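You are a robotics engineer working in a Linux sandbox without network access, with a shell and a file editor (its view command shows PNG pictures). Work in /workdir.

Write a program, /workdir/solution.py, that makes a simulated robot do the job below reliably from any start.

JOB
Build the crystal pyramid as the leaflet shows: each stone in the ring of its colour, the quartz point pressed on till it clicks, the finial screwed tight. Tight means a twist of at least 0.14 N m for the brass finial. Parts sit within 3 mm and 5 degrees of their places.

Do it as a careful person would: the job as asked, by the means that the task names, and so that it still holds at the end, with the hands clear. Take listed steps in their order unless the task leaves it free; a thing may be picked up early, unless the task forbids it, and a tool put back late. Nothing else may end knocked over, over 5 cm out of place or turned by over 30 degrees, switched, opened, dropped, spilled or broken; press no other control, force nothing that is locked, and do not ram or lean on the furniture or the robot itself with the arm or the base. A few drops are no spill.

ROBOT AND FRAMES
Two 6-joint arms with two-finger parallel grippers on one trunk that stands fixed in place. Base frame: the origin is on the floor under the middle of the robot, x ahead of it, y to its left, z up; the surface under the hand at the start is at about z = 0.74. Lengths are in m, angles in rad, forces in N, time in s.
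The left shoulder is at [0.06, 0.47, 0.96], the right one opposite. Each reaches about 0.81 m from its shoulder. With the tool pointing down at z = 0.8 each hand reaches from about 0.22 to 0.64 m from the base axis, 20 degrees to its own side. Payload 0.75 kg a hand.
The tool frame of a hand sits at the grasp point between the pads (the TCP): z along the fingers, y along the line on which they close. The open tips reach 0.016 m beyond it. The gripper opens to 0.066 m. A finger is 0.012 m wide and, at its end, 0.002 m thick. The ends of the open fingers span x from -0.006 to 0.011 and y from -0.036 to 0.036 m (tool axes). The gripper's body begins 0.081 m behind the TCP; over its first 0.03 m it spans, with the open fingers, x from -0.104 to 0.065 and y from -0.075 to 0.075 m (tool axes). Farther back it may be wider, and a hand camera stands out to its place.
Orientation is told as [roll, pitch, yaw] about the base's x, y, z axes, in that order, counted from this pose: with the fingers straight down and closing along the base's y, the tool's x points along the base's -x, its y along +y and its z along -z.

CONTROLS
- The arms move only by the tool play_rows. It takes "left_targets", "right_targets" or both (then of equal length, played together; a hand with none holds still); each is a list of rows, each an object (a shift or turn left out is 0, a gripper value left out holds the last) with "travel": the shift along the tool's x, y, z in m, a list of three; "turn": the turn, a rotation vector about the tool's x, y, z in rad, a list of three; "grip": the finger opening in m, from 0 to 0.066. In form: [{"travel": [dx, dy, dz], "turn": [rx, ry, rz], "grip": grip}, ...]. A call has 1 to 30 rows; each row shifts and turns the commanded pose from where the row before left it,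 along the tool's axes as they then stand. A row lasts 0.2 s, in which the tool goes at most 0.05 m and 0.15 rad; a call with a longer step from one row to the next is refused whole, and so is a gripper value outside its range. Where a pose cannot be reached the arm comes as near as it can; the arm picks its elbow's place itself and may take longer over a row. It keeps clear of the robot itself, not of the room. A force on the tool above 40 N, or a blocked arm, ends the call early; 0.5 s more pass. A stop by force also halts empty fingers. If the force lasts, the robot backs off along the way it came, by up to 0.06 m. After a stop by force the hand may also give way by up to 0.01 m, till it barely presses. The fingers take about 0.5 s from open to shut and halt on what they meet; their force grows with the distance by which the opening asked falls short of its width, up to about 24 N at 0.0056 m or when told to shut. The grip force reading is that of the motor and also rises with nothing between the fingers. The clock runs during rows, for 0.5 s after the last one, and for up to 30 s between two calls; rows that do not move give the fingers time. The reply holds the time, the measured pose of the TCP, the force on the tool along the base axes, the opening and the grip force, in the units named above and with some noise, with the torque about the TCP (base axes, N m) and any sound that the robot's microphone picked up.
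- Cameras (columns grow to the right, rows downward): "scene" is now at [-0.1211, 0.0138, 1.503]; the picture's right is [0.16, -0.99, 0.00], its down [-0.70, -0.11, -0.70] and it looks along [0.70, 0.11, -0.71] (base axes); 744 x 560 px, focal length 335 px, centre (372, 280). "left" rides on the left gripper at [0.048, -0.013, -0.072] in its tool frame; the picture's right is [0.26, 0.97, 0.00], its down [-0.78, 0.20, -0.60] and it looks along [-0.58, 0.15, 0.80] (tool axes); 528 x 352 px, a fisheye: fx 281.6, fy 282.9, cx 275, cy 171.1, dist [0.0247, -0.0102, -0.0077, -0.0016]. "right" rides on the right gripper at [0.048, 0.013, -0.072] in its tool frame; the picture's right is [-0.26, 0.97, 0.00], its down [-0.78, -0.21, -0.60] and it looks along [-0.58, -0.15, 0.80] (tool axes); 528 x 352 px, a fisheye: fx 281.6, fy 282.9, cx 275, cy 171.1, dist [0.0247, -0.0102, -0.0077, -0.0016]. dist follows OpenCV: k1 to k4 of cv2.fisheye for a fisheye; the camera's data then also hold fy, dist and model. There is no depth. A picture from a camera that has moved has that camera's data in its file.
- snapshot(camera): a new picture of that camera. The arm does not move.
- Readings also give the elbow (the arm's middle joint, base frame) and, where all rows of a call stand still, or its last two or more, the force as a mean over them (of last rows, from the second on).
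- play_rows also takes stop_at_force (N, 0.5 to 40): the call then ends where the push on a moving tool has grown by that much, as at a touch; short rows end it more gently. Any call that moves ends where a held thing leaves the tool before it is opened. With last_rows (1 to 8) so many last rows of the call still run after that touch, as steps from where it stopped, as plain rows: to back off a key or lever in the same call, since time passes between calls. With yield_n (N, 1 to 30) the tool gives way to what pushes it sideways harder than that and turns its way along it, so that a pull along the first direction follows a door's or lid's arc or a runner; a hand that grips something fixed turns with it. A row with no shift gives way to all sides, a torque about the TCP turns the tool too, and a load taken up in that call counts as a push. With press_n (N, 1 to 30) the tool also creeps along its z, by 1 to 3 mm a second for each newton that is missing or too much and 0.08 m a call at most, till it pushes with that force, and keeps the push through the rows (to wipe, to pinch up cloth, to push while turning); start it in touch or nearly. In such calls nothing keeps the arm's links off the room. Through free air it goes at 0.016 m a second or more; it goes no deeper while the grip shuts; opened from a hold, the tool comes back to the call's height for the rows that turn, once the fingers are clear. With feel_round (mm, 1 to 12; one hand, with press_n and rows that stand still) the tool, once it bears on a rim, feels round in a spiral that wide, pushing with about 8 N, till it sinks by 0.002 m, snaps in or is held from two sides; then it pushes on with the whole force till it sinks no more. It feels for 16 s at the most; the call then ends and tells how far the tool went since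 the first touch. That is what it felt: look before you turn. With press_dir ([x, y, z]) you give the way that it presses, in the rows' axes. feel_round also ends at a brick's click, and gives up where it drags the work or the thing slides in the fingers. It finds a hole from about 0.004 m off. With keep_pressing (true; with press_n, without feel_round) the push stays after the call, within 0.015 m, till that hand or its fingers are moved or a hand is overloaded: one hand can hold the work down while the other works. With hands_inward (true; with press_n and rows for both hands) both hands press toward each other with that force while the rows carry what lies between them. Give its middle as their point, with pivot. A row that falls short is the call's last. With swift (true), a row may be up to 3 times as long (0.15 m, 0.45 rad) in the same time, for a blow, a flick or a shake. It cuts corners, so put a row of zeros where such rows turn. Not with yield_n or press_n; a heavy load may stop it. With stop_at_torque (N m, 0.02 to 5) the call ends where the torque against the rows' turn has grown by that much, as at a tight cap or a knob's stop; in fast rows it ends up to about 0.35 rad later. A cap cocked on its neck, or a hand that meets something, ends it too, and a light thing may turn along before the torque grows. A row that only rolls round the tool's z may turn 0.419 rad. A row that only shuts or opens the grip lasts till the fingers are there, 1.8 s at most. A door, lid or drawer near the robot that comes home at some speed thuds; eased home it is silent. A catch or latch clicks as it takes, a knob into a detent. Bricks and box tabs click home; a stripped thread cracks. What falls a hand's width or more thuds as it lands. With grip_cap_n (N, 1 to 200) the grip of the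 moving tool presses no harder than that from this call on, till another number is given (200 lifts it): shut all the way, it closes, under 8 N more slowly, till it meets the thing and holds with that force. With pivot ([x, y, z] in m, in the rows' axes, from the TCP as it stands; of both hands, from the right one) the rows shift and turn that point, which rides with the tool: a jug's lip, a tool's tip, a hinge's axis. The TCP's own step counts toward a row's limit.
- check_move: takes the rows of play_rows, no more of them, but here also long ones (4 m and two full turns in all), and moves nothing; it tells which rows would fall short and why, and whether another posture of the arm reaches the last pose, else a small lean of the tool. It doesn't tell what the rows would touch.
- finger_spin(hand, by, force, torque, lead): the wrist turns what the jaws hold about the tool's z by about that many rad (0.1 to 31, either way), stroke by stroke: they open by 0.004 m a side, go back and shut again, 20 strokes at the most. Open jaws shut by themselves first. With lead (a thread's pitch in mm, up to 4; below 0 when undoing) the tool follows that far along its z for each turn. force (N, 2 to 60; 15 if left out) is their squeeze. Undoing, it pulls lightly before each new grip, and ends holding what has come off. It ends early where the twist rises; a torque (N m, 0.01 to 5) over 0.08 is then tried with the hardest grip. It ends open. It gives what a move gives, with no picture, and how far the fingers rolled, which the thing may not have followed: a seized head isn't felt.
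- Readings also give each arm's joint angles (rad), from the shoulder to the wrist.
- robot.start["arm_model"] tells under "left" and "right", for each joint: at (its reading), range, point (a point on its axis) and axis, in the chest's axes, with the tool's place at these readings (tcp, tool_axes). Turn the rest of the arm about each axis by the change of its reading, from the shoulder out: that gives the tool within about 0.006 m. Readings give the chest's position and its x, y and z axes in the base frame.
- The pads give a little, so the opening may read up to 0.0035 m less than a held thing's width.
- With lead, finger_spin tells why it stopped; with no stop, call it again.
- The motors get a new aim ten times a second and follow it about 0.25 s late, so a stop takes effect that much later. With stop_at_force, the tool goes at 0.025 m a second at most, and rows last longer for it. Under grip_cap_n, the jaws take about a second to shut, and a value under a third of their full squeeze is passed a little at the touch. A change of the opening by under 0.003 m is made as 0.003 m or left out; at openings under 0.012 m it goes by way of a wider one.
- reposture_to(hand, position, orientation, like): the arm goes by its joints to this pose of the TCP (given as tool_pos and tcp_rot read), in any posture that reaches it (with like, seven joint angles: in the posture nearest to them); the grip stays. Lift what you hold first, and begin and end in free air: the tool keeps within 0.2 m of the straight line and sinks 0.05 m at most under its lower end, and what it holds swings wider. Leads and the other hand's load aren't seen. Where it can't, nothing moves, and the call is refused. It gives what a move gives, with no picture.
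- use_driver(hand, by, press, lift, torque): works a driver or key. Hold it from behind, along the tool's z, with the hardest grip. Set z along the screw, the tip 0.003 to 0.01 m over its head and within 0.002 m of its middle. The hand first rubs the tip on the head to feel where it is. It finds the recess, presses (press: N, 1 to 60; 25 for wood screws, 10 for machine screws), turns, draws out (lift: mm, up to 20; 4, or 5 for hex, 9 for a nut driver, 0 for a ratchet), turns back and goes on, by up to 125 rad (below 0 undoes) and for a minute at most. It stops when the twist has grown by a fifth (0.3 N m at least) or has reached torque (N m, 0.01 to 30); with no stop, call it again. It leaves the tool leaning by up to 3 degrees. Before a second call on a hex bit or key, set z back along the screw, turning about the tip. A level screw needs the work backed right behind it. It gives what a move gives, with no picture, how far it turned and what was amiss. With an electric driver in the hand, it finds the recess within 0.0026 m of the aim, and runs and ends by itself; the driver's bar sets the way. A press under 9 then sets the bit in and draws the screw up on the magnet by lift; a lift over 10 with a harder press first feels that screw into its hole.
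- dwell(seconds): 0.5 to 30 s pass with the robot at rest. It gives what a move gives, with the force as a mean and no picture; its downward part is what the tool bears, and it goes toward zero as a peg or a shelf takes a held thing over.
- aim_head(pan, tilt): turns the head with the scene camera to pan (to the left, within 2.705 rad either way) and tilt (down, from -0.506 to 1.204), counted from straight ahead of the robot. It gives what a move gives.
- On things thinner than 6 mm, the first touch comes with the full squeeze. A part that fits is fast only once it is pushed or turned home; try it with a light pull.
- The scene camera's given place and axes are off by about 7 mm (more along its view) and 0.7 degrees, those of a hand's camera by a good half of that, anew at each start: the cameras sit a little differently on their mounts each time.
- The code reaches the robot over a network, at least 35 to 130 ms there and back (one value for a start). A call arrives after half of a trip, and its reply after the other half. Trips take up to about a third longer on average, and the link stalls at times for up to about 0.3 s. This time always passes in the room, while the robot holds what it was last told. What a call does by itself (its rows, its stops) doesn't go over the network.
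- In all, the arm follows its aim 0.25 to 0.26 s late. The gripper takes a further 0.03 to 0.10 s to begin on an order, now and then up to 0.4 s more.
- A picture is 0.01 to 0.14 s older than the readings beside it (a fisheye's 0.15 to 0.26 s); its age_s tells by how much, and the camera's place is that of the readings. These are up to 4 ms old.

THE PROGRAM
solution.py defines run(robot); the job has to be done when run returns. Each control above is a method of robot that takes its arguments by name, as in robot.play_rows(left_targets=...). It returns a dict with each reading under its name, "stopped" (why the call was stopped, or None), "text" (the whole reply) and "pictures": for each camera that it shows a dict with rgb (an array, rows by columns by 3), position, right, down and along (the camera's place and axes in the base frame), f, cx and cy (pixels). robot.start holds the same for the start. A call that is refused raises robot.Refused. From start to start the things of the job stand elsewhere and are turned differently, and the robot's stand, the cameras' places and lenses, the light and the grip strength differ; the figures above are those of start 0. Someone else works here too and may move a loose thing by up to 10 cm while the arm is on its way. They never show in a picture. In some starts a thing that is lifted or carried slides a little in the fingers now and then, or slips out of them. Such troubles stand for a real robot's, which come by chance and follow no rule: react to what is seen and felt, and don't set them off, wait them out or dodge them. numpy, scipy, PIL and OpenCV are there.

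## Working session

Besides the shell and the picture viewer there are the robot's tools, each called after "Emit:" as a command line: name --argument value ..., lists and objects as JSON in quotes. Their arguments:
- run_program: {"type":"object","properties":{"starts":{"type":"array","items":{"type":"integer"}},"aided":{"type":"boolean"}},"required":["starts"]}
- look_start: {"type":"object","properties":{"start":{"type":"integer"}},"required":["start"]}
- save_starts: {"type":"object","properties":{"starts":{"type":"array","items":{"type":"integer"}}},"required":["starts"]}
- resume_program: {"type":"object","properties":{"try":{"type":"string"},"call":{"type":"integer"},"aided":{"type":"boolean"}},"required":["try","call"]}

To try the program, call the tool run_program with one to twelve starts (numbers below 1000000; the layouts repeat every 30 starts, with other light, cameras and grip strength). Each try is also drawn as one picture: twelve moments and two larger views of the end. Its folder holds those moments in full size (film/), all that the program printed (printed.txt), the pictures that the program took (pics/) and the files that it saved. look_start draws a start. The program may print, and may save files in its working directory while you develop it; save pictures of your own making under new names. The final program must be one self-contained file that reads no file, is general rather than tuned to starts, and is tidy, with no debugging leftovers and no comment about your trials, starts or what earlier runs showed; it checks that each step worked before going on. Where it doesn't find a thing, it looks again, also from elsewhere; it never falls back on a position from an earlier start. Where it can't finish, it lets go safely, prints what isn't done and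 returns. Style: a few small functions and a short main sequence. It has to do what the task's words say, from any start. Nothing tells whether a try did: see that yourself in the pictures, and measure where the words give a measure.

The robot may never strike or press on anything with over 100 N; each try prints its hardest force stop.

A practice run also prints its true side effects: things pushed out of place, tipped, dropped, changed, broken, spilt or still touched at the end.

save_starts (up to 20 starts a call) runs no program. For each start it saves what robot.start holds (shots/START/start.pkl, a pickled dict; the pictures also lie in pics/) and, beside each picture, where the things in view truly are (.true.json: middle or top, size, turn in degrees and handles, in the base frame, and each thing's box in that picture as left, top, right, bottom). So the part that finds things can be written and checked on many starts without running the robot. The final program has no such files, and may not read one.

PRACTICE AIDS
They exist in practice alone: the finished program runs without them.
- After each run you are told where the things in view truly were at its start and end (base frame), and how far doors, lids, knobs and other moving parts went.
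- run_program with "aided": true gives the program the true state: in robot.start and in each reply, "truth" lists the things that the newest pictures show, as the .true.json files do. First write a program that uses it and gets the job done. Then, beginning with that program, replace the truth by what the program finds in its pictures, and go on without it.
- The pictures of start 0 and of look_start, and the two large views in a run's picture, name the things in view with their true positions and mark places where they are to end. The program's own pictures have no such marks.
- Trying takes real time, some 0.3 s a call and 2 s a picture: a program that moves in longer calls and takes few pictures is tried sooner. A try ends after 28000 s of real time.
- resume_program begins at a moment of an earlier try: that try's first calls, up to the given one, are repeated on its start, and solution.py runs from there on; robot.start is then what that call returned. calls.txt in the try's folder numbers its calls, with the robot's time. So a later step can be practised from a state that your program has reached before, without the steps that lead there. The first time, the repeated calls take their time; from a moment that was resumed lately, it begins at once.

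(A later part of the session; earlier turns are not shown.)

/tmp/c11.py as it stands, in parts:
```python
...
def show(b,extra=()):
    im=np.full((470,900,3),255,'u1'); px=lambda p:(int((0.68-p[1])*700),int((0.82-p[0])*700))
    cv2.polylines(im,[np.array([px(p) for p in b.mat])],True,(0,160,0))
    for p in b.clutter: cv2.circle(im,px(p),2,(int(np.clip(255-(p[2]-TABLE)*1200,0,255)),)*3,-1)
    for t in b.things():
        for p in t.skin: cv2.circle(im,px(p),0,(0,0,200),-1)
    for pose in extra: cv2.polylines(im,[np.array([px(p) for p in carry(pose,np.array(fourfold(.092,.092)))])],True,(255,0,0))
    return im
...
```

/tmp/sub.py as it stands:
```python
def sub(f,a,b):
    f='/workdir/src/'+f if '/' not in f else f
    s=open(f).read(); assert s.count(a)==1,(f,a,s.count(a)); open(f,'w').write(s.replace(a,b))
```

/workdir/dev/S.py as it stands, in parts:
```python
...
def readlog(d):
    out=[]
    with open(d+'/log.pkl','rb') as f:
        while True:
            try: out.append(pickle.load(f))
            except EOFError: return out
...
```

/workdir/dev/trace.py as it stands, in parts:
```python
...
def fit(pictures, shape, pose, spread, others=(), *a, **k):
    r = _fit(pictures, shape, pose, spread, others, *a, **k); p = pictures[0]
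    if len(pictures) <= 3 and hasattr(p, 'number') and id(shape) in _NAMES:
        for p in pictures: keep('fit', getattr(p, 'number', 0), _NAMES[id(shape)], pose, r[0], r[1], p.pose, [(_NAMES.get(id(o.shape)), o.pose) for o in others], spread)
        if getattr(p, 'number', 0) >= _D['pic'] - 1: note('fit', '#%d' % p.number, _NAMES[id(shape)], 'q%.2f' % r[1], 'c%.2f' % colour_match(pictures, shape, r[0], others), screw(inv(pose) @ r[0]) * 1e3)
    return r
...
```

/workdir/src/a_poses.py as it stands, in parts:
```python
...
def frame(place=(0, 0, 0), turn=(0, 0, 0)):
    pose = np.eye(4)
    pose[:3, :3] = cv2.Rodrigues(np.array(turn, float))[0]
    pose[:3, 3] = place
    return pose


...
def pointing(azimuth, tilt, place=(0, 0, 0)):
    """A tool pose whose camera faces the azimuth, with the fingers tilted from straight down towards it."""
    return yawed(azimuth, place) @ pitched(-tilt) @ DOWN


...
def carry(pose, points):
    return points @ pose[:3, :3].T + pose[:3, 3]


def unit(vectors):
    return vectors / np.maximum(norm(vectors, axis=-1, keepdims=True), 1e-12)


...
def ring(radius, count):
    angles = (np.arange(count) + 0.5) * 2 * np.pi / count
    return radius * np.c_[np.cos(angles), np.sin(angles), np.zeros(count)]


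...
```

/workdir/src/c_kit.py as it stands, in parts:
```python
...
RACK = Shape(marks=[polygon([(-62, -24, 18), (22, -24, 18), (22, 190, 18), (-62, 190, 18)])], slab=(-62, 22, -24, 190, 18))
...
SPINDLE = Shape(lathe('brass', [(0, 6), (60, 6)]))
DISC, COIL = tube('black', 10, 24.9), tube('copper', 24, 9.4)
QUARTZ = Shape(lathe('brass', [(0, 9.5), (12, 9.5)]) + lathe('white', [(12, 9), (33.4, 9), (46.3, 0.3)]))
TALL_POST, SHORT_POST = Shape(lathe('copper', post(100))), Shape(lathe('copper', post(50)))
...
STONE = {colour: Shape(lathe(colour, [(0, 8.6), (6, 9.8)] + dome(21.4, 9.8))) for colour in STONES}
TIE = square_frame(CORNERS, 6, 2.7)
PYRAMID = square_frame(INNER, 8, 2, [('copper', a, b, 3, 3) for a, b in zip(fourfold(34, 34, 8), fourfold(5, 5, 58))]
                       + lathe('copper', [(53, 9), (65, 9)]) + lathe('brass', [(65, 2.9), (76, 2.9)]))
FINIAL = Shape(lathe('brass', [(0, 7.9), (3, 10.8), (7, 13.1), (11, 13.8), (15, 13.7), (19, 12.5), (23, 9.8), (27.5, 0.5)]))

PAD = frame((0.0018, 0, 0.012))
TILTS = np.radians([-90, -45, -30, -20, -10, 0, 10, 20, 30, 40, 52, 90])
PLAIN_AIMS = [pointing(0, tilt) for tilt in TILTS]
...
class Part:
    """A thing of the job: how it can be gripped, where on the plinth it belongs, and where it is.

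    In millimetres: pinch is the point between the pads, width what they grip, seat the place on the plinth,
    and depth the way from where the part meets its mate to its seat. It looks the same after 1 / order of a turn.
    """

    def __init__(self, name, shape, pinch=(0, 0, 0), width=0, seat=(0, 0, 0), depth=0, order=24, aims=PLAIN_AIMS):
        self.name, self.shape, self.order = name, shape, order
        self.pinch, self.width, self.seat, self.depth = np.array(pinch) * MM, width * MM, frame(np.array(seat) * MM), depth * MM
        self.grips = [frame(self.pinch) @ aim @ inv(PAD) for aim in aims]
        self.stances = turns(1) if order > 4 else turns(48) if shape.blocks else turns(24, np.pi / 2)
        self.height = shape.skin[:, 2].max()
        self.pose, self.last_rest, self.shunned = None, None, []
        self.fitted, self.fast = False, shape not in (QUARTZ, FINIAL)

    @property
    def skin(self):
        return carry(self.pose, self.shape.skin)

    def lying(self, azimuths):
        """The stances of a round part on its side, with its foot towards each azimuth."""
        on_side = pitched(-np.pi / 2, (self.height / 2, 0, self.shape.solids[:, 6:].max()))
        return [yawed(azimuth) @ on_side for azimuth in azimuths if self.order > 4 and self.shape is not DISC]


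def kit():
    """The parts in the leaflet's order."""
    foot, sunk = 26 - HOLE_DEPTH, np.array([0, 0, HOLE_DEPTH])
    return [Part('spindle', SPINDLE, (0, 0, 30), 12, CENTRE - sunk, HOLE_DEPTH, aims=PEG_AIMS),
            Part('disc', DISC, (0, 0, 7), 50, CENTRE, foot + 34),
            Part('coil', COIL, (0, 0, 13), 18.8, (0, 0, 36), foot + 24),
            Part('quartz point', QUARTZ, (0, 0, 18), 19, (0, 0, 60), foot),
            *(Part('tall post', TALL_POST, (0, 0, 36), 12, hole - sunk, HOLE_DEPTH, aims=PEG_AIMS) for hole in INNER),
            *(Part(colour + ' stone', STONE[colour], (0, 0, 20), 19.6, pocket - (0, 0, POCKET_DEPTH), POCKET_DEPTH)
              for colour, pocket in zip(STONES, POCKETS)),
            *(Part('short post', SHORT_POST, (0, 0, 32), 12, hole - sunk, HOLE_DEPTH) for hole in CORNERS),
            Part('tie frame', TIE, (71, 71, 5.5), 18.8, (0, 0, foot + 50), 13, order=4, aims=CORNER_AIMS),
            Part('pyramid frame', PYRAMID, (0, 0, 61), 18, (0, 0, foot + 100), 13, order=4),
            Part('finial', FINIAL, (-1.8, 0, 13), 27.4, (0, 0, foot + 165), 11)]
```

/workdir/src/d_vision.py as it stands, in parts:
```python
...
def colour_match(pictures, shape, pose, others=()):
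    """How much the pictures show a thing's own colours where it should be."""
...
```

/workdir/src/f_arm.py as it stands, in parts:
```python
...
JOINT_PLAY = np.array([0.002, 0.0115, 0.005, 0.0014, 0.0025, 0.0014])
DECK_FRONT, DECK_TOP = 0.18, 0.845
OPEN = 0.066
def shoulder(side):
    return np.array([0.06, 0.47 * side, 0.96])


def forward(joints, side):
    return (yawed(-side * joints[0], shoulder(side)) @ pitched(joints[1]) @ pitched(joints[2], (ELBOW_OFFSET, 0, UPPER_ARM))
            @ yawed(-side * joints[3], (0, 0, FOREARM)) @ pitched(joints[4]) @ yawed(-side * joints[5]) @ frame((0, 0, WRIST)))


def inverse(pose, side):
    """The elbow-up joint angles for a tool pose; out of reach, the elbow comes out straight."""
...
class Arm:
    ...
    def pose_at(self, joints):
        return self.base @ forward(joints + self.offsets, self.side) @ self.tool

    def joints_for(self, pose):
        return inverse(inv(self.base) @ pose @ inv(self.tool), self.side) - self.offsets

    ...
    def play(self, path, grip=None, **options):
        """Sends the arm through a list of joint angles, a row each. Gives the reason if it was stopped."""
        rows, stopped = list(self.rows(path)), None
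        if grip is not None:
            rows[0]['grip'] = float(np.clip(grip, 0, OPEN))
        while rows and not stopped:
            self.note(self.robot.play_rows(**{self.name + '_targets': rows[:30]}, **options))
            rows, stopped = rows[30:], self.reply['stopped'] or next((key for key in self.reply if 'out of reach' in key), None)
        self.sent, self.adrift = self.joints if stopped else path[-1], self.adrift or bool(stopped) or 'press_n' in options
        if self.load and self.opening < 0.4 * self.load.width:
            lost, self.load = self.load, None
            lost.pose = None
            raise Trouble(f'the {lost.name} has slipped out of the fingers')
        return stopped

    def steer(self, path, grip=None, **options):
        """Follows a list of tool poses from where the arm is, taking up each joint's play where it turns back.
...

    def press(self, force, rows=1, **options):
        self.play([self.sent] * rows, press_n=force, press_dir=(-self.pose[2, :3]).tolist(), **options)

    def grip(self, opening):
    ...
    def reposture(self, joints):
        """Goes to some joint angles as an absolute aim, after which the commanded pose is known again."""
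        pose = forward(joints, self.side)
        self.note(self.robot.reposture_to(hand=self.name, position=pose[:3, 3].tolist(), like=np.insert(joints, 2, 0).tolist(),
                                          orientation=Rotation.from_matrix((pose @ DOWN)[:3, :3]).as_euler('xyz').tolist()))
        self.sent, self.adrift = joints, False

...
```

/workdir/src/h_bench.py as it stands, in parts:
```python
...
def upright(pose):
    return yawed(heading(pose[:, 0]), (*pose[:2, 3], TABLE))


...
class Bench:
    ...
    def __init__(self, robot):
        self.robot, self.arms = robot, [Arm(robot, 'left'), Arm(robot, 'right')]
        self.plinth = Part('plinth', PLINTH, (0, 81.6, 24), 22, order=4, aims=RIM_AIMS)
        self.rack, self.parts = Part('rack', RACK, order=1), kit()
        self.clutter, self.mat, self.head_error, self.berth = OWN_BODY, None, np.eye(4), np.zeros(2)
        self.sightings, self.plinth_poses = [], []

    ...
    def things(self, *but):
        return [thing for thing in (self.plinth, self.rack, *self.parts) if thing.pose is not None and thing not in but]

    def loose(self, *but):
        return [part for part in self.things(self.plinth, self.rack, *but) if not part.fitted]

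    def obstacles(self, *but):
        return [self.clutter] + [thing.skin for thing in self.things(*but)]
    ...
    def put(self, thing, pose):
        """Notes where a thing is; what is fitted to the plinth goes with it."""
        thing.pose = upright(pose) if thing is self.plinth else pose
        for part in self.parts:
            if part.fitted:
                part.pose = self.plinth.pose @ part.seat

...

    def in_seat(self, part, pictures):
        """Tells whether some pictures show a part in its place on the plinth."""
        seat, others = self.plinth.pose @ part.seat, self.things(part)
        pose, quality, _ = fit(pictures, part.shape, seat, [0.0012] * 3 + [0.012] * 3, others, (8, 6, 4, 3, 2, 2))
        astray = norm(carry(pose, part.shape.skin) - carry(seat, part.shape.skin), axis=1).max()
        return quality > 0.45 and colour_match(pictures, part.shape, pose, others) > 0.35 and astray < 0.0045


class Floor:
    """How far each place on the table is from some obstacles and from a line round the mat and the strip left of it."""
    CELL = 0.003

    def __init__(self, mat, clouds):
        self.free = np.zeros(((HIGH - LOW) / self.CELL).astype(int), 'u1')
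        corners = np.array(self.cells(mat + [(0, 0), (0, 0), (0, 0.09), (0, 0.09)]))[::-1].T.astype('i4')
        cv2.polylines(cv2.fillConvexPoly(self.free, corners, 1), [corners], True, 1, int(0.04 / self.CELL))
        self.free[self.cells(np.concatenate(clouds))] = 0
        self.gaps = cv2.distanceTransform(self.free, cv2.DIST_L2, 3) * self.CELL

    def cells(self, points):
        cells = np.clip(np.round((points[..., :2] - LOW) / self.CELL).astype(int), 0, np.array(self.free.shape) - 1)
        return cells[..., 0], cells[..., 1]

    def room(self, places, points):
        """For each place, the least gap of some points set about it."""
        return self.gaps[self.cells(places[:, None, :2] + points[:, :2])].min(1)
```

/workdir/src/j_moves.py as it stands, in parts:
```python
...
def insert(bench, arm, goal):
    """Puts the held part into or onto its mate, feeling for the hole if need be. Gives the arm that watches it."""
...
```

```bash
cd /workdir
cat dev/sub.py; cp -r src old/src2
python3 - <<'E'
import sys; sys.path.insert(0,'dev')
from sub import sub
# ---- arm
sub('src/f_arm.py',"""DECK_FRONT, DECK_TOP""","""JOINT_STIFFNESS = np.array([120, 220, 180, 50, 130, 10])
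DECK_FRONT, DECK_TOP""") if False else None
s=open('src/f_arm.py').read()
s=s.replace("DECK_FRONT, DECK_TOP = 0.18","JOINT_STIFFNESS = np.array([120, 220, 180, 50, 130, 10])\nDECK_FRONT, DECK_TOP = 0.18",1)
s=s.replace("""            lost.pose = None
""","""            lost.pose, lost.seated = None, False
""")
s=s.replace("self.adrift or bool(stopped) or 'press_n' in options","self.adrift or bool(stopped)")
s=s.replace('''    def press(self, force, rows=1, **options):
        self.play([self.sent] * rows, press_n=force, press_dir=(-self.pose[2, :3]).tolist(), **options)
''','''    def feel(self):
        """Feels round for a hole under the held part."""
        self.play([self.sent], press_n=8, press_dir=(-self.pose[2, :3]).tolist(), feel_round=4)
        self.reposture(self.joints)

    def push(self, force, wobble):
        """Pushes straight down while circling a little. The soft arm has to be aimed slantwise for that, the way it gives."""
        slopes = np.array([(self.pose_at(self.joints + 1e-6 * joint) - self.pose)[:3, 3] for joint in np.eye(6)])
        gives, start = unit(1e12 * slopes.T @ (slopes[:, 2] / JOINT_STIFFNESS)), self.pose_at(self.sent)
        shifts = np.r_[np.zeros((14, 3)), ring(wobble, 14), np.zeros((2, 3))] if wobble else np.zeros((18, 3))
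        self.play([self.joints_for(frame(shift) @ start) for shift in shifts],
                  press_n=float(force * gives[2]), press_dir=(-gives @ self.pose[:3, :3]).tolist())
        self.reposture(self.joints)

    def roll(self, pose, wrist, **options):
        """Turns the last joint to an angle, counted anticlockwise from above, with the rest of the arm as at a pose."""
        others, wrist = self.joints_for(pose)[:5], wrist * self.side
        angles = np.linspace(self.joints[5], wrist, int(abs(wrist - self.joints[5]) / 0.143) + 2)[1:]
        return self.steer([self.pose_at(np.r_[others, angle]) for angle in angles], **options)
''')
open('src/f_arm.py','w').write(s)

# ---- kit
s=open('src/c_kit.py').read()
s=s.replace("""
PAD = frame(""","""FASTENED = (QUARTZ, FINIAL)
# What shuts each part in; for the others it is the pyramid frame.
LIDS = {SPINDLE: DISC, DISC: COIL, COIL: QUARTZ, SHORT_POST: TIE, PYRAMID: FINIAL}

PAD = frame(""",1)
s=s.replace("""    and depth the way from where the part meets its mate to its seat. It looks the same after 1 / order of a turn.
""","""    and depth the way from where the part meets its mate to its seat. It looks the same after 1 / order of a turn.
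    It is seated once it rests on its mate, and fitted once it also stands straight and is fast.
""")
s=s.replace("self.fitted, self.fast = False, shape not in (QUARTZ, FINIAL)","self.seated, self.fitted, self.fast = False, False, shape not in FASTENED")
s=s.replace("(0, 0, foot + 165), 11)]","(0, 0, foot + 166.2), 10)]")
open('src/c_kit.py','w').write(s)

# ---- bench
s=open('src/h_bench.py').read()
s=s.replace("self.rack, self.parts = Part('rack', RACK, order=1), kit()\n","self.rack, self.parts = Part('rack', RACK, order=1), kit()\n        self.roof = self.parts[-2]\n")
s=s.replace("if not part.fitted]\n\n    def obstacles","if not part.seated]\n\n    def exposed(self):\n        \"\"\"The seated parts that no later one shuts in.\"\"\"\n        return [part for k, part in enumerate(self.parts) if part.seated\n                and not any(later.seated and later.shape is LIDS.get(part.shape, PYRAMID) for later in self.parts[k + 1:])]\n\n    def obstacles")
s=s.replace('''what is fitted to the plinth goes with it."""
        thing.pose = upright(pose) if thing is self.plinth else pose
        for part in self.parts:
            if part.fitted:
''','''what is seated on the plinth goes with it."""
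        thing.pose = upright(pose) if thing is self.plinth else pose
        for part in self.parts:
            if part.seated and all(part is not arm.load for arm in self.arms):
''')
a=s.index('    def in_seat('); b=s.index('\n\nclass Floor')
s=s[:a]+'''    def near_seat(self, part, seat, pictures, play=0.0012):
        """Fits a part near a seat, where it may rock about a hole in the plinth. Gives its pose, or None if it does not show."""
        others, spread = self.things(part), [play, play, 0.001 if part.fast else 0.004] + [20 * play] * 2 + [0.04]
        hole = frame((0, 0, 0.018 - part.seat[2, 3]))
        fits = [fit(pictures, part.shape, seat, spread, others, radii + (8, 6, 4, 3, 2, 2), hole) for radii in ((), (18, 12))]
        pose, quality, _ = max(fits, key=lambda result: result[1])
        return pose if quality > 0.5 and quality + colour_match(pictures, part.shape, pose, others) > 0.95 else None

    def finial_seat(self, plinth, pictures):
        """The finial's seat on the pyramid frame, which can sway and twist on its posts."""
        roof = self.near_seat(self.roof, plinth @ self.roof.seat, pictures)
        return (plinth if roof is None else roof @ inv(self.roof.seat)) @ self.parts[-1].seat

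    def check_seat(self, part, pictures):
        """Notes whether some pictures show a part seated, and fitted. A tight finial is where the frame under it is."""
        seat = self.plinth.pose @ part.seat
        if part.shape is FINIAL and part.fast:
            pose, gauge = self.finial_seat(self.plinth.pose, pictures), carry(inv(part.seat) @ self.roof.seat, PYRAMID.skin)
        else:
            pose, gauge = self.near_seat(part, seat, pictures), part.shape.skin
        if pose is None and part.fast and part.shape in FASTENED:
            pose = seat
        if pose is None and part.fitted and colour_match(pictures, part.shape, seat, self.things(part)) > 0.35:
            pose = seat
        part.pose, part.seated, part.fitted = pose, False, False
        if pose is not None:
            astray = carry(pose, gauge) - carry(seat, gauge)
            straight = norm(astray, axis=1).max() < 0.003
            part.seated = straight or part.shape in FASTENED or (astray[:, 2].max() < 0.003 and part.shape not in STONE.values())
            part.fitted = straight and part.fast
'''+s[b:]
open('src/h_bench.py','w').write(s)
E
python3 - <<'E'
import sys; sys.path.insert(0,'/workdir/dev')
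from S import *
for s in (90,91,92,95,99,103,106,110,114,118):
    L=readlog(f'/workdir/runs/015_start{s}'); g=[d['left_gripper_force'] for _,_,_,d in L if 0.009<d.get('left_width',0)<0.03 and d['left_gripper_force']>15]; print(s,np.median(g),end=' | ')
for r in (0.3,0.4,0.5,0.58):
    q=inverse(pointing(-0.8,0,shoulder(1)*(1,1,0)+(r*np.cos(.8),-r*np.sin(.8),0.83)),1)
    sl=np.array([(forward(q+1e-6*j,1)-forward(q,1))[:3,3] for j in np.eye(6)])*1e6; g=sl.T@(sl[:,2]/JOINT_STIFFNESS); print('\n',r,g*1e3,np.degrees(np.arccos(unit(g)[2])),end='')
E
```

```text
def sub(f,a,b):
    f='/workdir/src/'+f if '/' not in f else f
    s=open(f).read(); assert s.count(a)==1,(f,a,s.count(a)); open(f,'w').write(s.replace(a,b))
90 33.0 | 91 33.0 | 92 28.1 | 95 33.0 | 99 32.9 | 103 29.0 | 106 32.0 | 110 33.0 | 114 33.0 | 118 33.0 | 
 0.3 [ 0.45 -0.47  0.64] 45.59110370149159
 0.4 [ 0.52 -0.53  1.03] 35.651645587968396
 0.5 [ 0.55 -0.57  1.54] 27.209425241478392
 0.58 [ 0.52 -0.54  2.02] 20.31394773034746
```

```bash
cd /workdir && ls src dev && wc -l src/* && cat src/j_moves.py
```

```text
dev:
S.py
ba.pkl
ba_finger.py
ba_plinth.py
base0.py
base1.py
build.py
cal10.pkl
dims.py
dry.py
ds10.py
ds7.py
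exp2.py
exp3.py
finger.pkl
found10.pkl
ins.py
kin.py
lay.pkl
lay10.pkl
lay22.pkl
lay30.pkl
logwrap.py
mont.py
n.sh
ov.py
plot.py
pv.py
resume.py
seat_eval.py
sub.py
top.py
trace.py
traits.pkl
truth.py
vis0.py
x_bear.py
x_probe.py
x_screw.py
x_tie.py

src:
a_poses.py
b_shapes.py
c_kit.py
d_vision.py
e_survey.py
f_arm.py
g_calib.py
h_bench.py
i_plan.py
j_moves.py
k_job.py
   89 src/a_poses.py
  163 src/b_shapes.py
  102 src/c_kit.py
  174 src/d_vision.py
   68 src/e_survey.py
  196 src/f_arm.py
   76 src/g_calib.py
  178 src/h_bench.py
  166 src/i_plan.py
  237 src/j_moves.py
  168 src/k_job.py
 1617 total
# ---------------------------------------------------------------------------------------------- getting about and looking

def travel(bench, arm, goal, opening=None):
    """Goes up, across and down to a pose, as low as the things on the way allow."""
    space = Space(arm, bench.obstacles(arm.load), max(opening or 0, arm.opening))
    tree, lowest = KDTree(space.points), carry(arm.hold, arm.load.shape.skin[::3]) if arm.load else PAD[None, :3, 3]

    def free(joints):
        pose = arm.pose_at(joints)
        points = carry(pose, lowest)
        return min(space.gaps(pose).min(), tree.query(points)[0].min(), points[:, 2].min() - TABLE, arm.room(joints) + 0.018) > 0.022

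    for level in np.arange(0.78, 1.14, 0.015):
        up, over = (raised(pose, max(level - pose[2, 3], 0)) for pose in (arm.pose, goal))
        if all(map(free, arm.arc(*(arm.joints_for(arm.within_reach(pose)) for pose in (up, over))))):
            break
    else:
        raise Trouble('there is no free way')
    if level > arm.pose[2, 3]:
        arm.plumb(up)
    arm.sweep(arm.within_reach(over), opening)
    if level > goal[2, 3]:
        arm.plumb(raised(goal, max(arm.pose[2, 3] - goal[2, 3] - 0.004, 0)), 0.004)
        arm.plumb(goal)


def park(bench, arm):
    if norm(arm.pose[:3, 3] - arm.rest_pose()[:3, 3]) > 0.04:
        travel(bench, arm, arm.rest_pose())


def look_from(bench, arm, pose):
    park(bench, bench.other(arm))
    travel(bench, arm, pose, OPEN)
    return arm.picture()


def clear_views(bench, arm, target, heights):
    space = Space(arm, bench.obstacles(), OPEN)
    return [view for view in views_of(arm, target, heights) if space.gaps(view).min() > 0.025]


def look_around(bench):
    """Pictures of the whole table from both hands and from the head."""
    pictures = []
    for arm in bench.arms:
        for x, y in ((0.3, 0.36), (0.6, 0.38), (0.58, 0.1), (0.3, 0.1)):
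            pictures += [look_from(bench, arm, view) for view in clear_views(bench, arm, np.array([x, y * arm.side, TABLE]), (1.0,))[:1]]
        park(bench, arm)
    return pictures + [bench.head_picture()]


def look_at(bench, thing, count):
    """Close pictures of a thing from several sides."""
    target = thing.skin.mean(0)
    for arm, height in itertools.product(bench.arms[::1 if target[1] > -0.05 else -1], (0.08, 0.12, 0.17, 0.22)):
        views = clear_views(bench, arm, target, (target[2] + height + (0.08 if thing.shape.blocks else 0),))
        if len(views) >= 3 * count:
            return [look_from(bench, arm, view) for view in most_unlike(arm, views[:8 * count], count)]
    return []


def lookout(bench, arm, part, pose):
    """The lowest pose behind a grasp at which the open hand is clear of the part and of all else."""
    space, back = Space(arm, bench.obstacles(), OPEN), pose[:3, 2] * (0.6, 0.6, 1) / pose[2, 2]
    rise = part.skin[:, 2].max() + 0.025 - (pose @ PAD)[2, 3]
    while rise < 0.25 and min(space.gaps(frame(rise * back) @ pose).min(), arm.room(arm.joints_for(frame(rise * back) @ pose))) < 0.015:
        rise += 0.01
    return arm.within_reach(frame(rise * back) @ pose)


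# ---------------------------------------------------------------------------------------------- taking and placing

def pick(bench, arm, part, grasp):
    """Looks at a part from close by, and takes hold of it."""
    planned = part.pose @ grasp
    part.shunned.append(planned)
    bench.spot(part, [look_from(bench, arm, lookout(bench, arm, part, planned))])
    goal, part.last_rest = part.pose @ grasp, part.pose
    if norm(screw(inv(planned) @ goal) * (1, 1, 1, 0.06, 0.06, 0.06)) > 0.012:
        raise Trouble(f'the {part.name} has moved')
    arm.glide(raised(goal, arm.pose[2, 3] - goal[2, 3]), part.width + SPARE_TO_TAKE)
    arm.plumb(raised(goal, part.skin[:, 2].max() + 0.012 - (goal @ PAD)[2, 3]), 0.006)
    for gap in (0.005, 0, 0):
        if arm.pose[2, 3] - goal[2, 3] > gap + 0.001 and arm.touch(raised(goal, gap), 12 if gap else 8):
            break
    if arm.pose[2, 3] - goal[2, 3] > 0.005:
        raise Trouble(f'the fingers do not get down to the {part.name}')
    arm.grip(0)
    if not -0.0055 < arm.opening - part.width < 0.003:
        arm.grip(max(arm.opening, part.width) + SPARE_TO_LEAVE)
        raise Trouble(f'the {part.name} is not in the fingers')
    off = screw(inv(arm.pose @ PAD) @ goal @ PAD) * (1, 0, 1, 0, 1, 0)
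    arm.load, arm.heard = part, ''
    arm.hold = arm.first_hold = PAD @ frame(off[:3], off[3:]) @ inv(grasp @ PAD)


def lift(bench, plan, part):
    pick(bench, plan.arm, part, plan.grasp)
    plan.arm.plumb(raised(plan.arm.pose, 0.02), 0.004)


def check_load(bench, arm, picture):
    """Sees how the held part sits in the fingers: as it was taken, or shifted and turned between them."""
    part, pads = arm.load, inv(arm.first_hold) @ PAD
    own = picture.mount is arm.mount
    others, snug = bench.things(part) + ([] if own else [arm]), [0.001, 0.0003, 0.0015, 0.006, 0.04, 0.01] if own else [0.003] * 3 + [0.06] * 3
    pose, quality, _ = fit([picture], part.shape, arm.pose @ arm.first_hold, snug, others, (12, 8, 6, 4, 3, 2, 2), pads)
    slid, better, _ = fit([picture], part.shape, part.pose, np.hypot(snug, [0.004, 0, 0.008, 0, 0.25, 0]), others, (26, 18, 12, 8, 6, 4, 3, 2, 2), pads)
    if better > max(quality + 0.08, 0.45):
        pose, quality, arm.first_hold = slid, better, inv(arm.pose) @ slid
    if quality > 0.4:
        part.pose, arm.hold = pose, inv(arm.pose) @ pose


def let_go(bench, arm):
    """Opens the fingers and withdraws to where the camera sees the part."""
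    part, arm.load = arm.load, None
    arm.grip(arm.opening + 0.0014 + SPARE_TO_LEAVE)
    view = lookout(bench, arm, part, arm.pose)
    arm.plumb(raised(arm.pose, view[2, 3] - arm.pose[2, 3]), 0.01)
    arm.glide(view, OPEN)


def set_down(bench, arm, goal):
    """Rests the held part on the table."""
    part = arm.load
    travel(bench, arm, raised(goal, 0.025) @ inv(arm.hold))
    check_load(bench, arm, arm.picture())
    arm.plumb(raised(goal, 0.008) @ inv(arm.hold), 0.005)
    arm.touch(raised(goal, -0.004) @ inv(arm.hold), 6)
    part.pose = part.last_rest = frame((part.pose - goal)[:3, 3] * (1, 1, 0)) @ goal
    let_go(bench, arm)
    bench.spot(part, [arm.picture()])


def clear_way(planner, plan, route):
    parts, reserved = planner.in_the_way(plan, route)
    for part in parts:
        ferry(planner.bench, part, reserved)


def ferry(bench, part, reserved=()):
    """Moves a part to a handier place on the table; unless it is making way itself, others make way for it."""
    planner = Planner(bench, part, np.inf if reserved else TOLL, reserved)
    plan = planner.ferrying()
    if plan is NO_PLAN:
        raise Trouble(f'the {part.name} cannot be reached')
    if not reserved:
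        clear_way(planner, plan, [plan.goal])
    lift(bench, plan, part)
    set_down(bench, plan.arm, plan.goal)


def put_aside(bench, arm):
    """Frees a hand of what it holds."""
    if arm.load is bench.plinth:
        let_go(bench, arm)
    elif arm.load:
        park(bench, bench.other(arm))
        plan = Planner(bench, arm.load).resting({arm: [(0, inv(arm.hold), inv(arm.hold))]})
        set_down(bench, arm, arm.load.last_rest if plan is NO_PLAN else plan.goal)


def post_watcher(bench, arm):
    """Brings the other hand's camera to where it sees the plinth and this hand's load, and gives that arm."""
    watcher, holder = bench.other(arm), KDTree(carry(arm.pose, HAND.skin)[:, :2])
    for view in clear_views(bench, watcher, carry(bench.plinth.pose, np.array([0, 0, 0.05])), (0.92, 0.96)):
        if holder.query(carry(view, HAND.skin)[:, :2])[0].min() > 0.07:
            travel(bench, watcher, view, OPEN)
            return watcher
    raise Trouble('there is no place to watch from')


def aim(bench, arm, watcher, place):
    """Looks at the held part and its mate, and gives the tool pose at which the part is home."""
    part, picture = arm.load, watcher.picture()
    goal = bench.spot_plinth(picture) @ place
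    check_load(bench, arm, picture)
    if part.shape is FINIAL:
        roof = bench.parts[-2]
        seen, quality, _ = fit([picture], PYRAMID, roof.pose, [0.0015, 0.0015, 0.0005, 0.004, 0.004, 0.03], bench.things(roof))
        goal = frame(carry(seen, inv(roof.pose)[:3] @ goal[:, 3]) - goal[:3, 3]) @ goal if quality > 0.5 else goal
    home = goal @ inv(arm.hold)
    if norm(goal[:2, 3] - part.pose[:2, 3]) > 0.025 or arm.slack(home) < 0.03:
        raise Trouble(f'the place of the {part.name} is out of reach')
    if Space(arm, bench.obstacles(part), part.width).gaps(home).min() < 0:
        raise Trouble(f'the {part.name} sits askew in the fingers')
    return home


def still_to_go(bench, arm, watcher, home):
    """How far the highest lagging point of the held part is above its place."""
    part, seated = arm.load, carry(home @ arm.hold, arm.load.shape.skin)
    if watcher is not arm:
        check_load(bench, arm, watcher.picture())
    return (part.skin - seated)[:, 2].max()


def insert(bench, arm, goal):
    """Puts the held part into or onto its mate, feeling for the hole if need be. Gives the arm that watches it."""
    part, place, enough = arm.load, inv(bench.plinth.pose) @ goal, min(arm.load.depth / 2, 0.007)
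    part.shunned.append(goal @ inv(arm.hold))
    travel(bench, arm, raised(goal, part.depth + 0.024) @ inv(arm.hold))
    watcher = post_watcher(bench, arm) if part.shape is TIE else arm
    for _ in range(4):
        for gap in (0.013, 0.006):
            home = aim(bench, arm, watcher, place)
            arm.plumb(raised(home, part.depth + gap), 0.004)
        if not arm.touch(raised(home, part.depth + 0.002)):
            arm.touch(raised(home, -0.005))
        if part.shape is FINIAL:
            return watcher
        if watcher is arm and still_to_go(bench, arm, watcher, home) > enough:
            arm.press(8, feel_round=4)
        if still_to_go(bench, arm, watcher, home) < enough:
            return watcher
        arm.plumb(raised(home, part.depth + 0.024), 0.005)
    raise Trouble(f'the {part.name} does not go home')


def click_home(arm):
    for force in (26, 30, 30):
        if 'snap' not in arm.heard:
            arm.press(force, 20)
    if 'snap' not in arm.heard:
        raise Trouble('the quartz point does not click')


def screw_tight(bench, arm):
    part, arm.load = arm.load, None
    for _ in range(2):
        arm.note(bench.robot.finger_spin(hand=arm.name, by=31, force=20, torque=0.2, lead=1.0))
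        arm.picture()
    arm.load, arm.adrift, arm.sent = part, True, arm.joints
```

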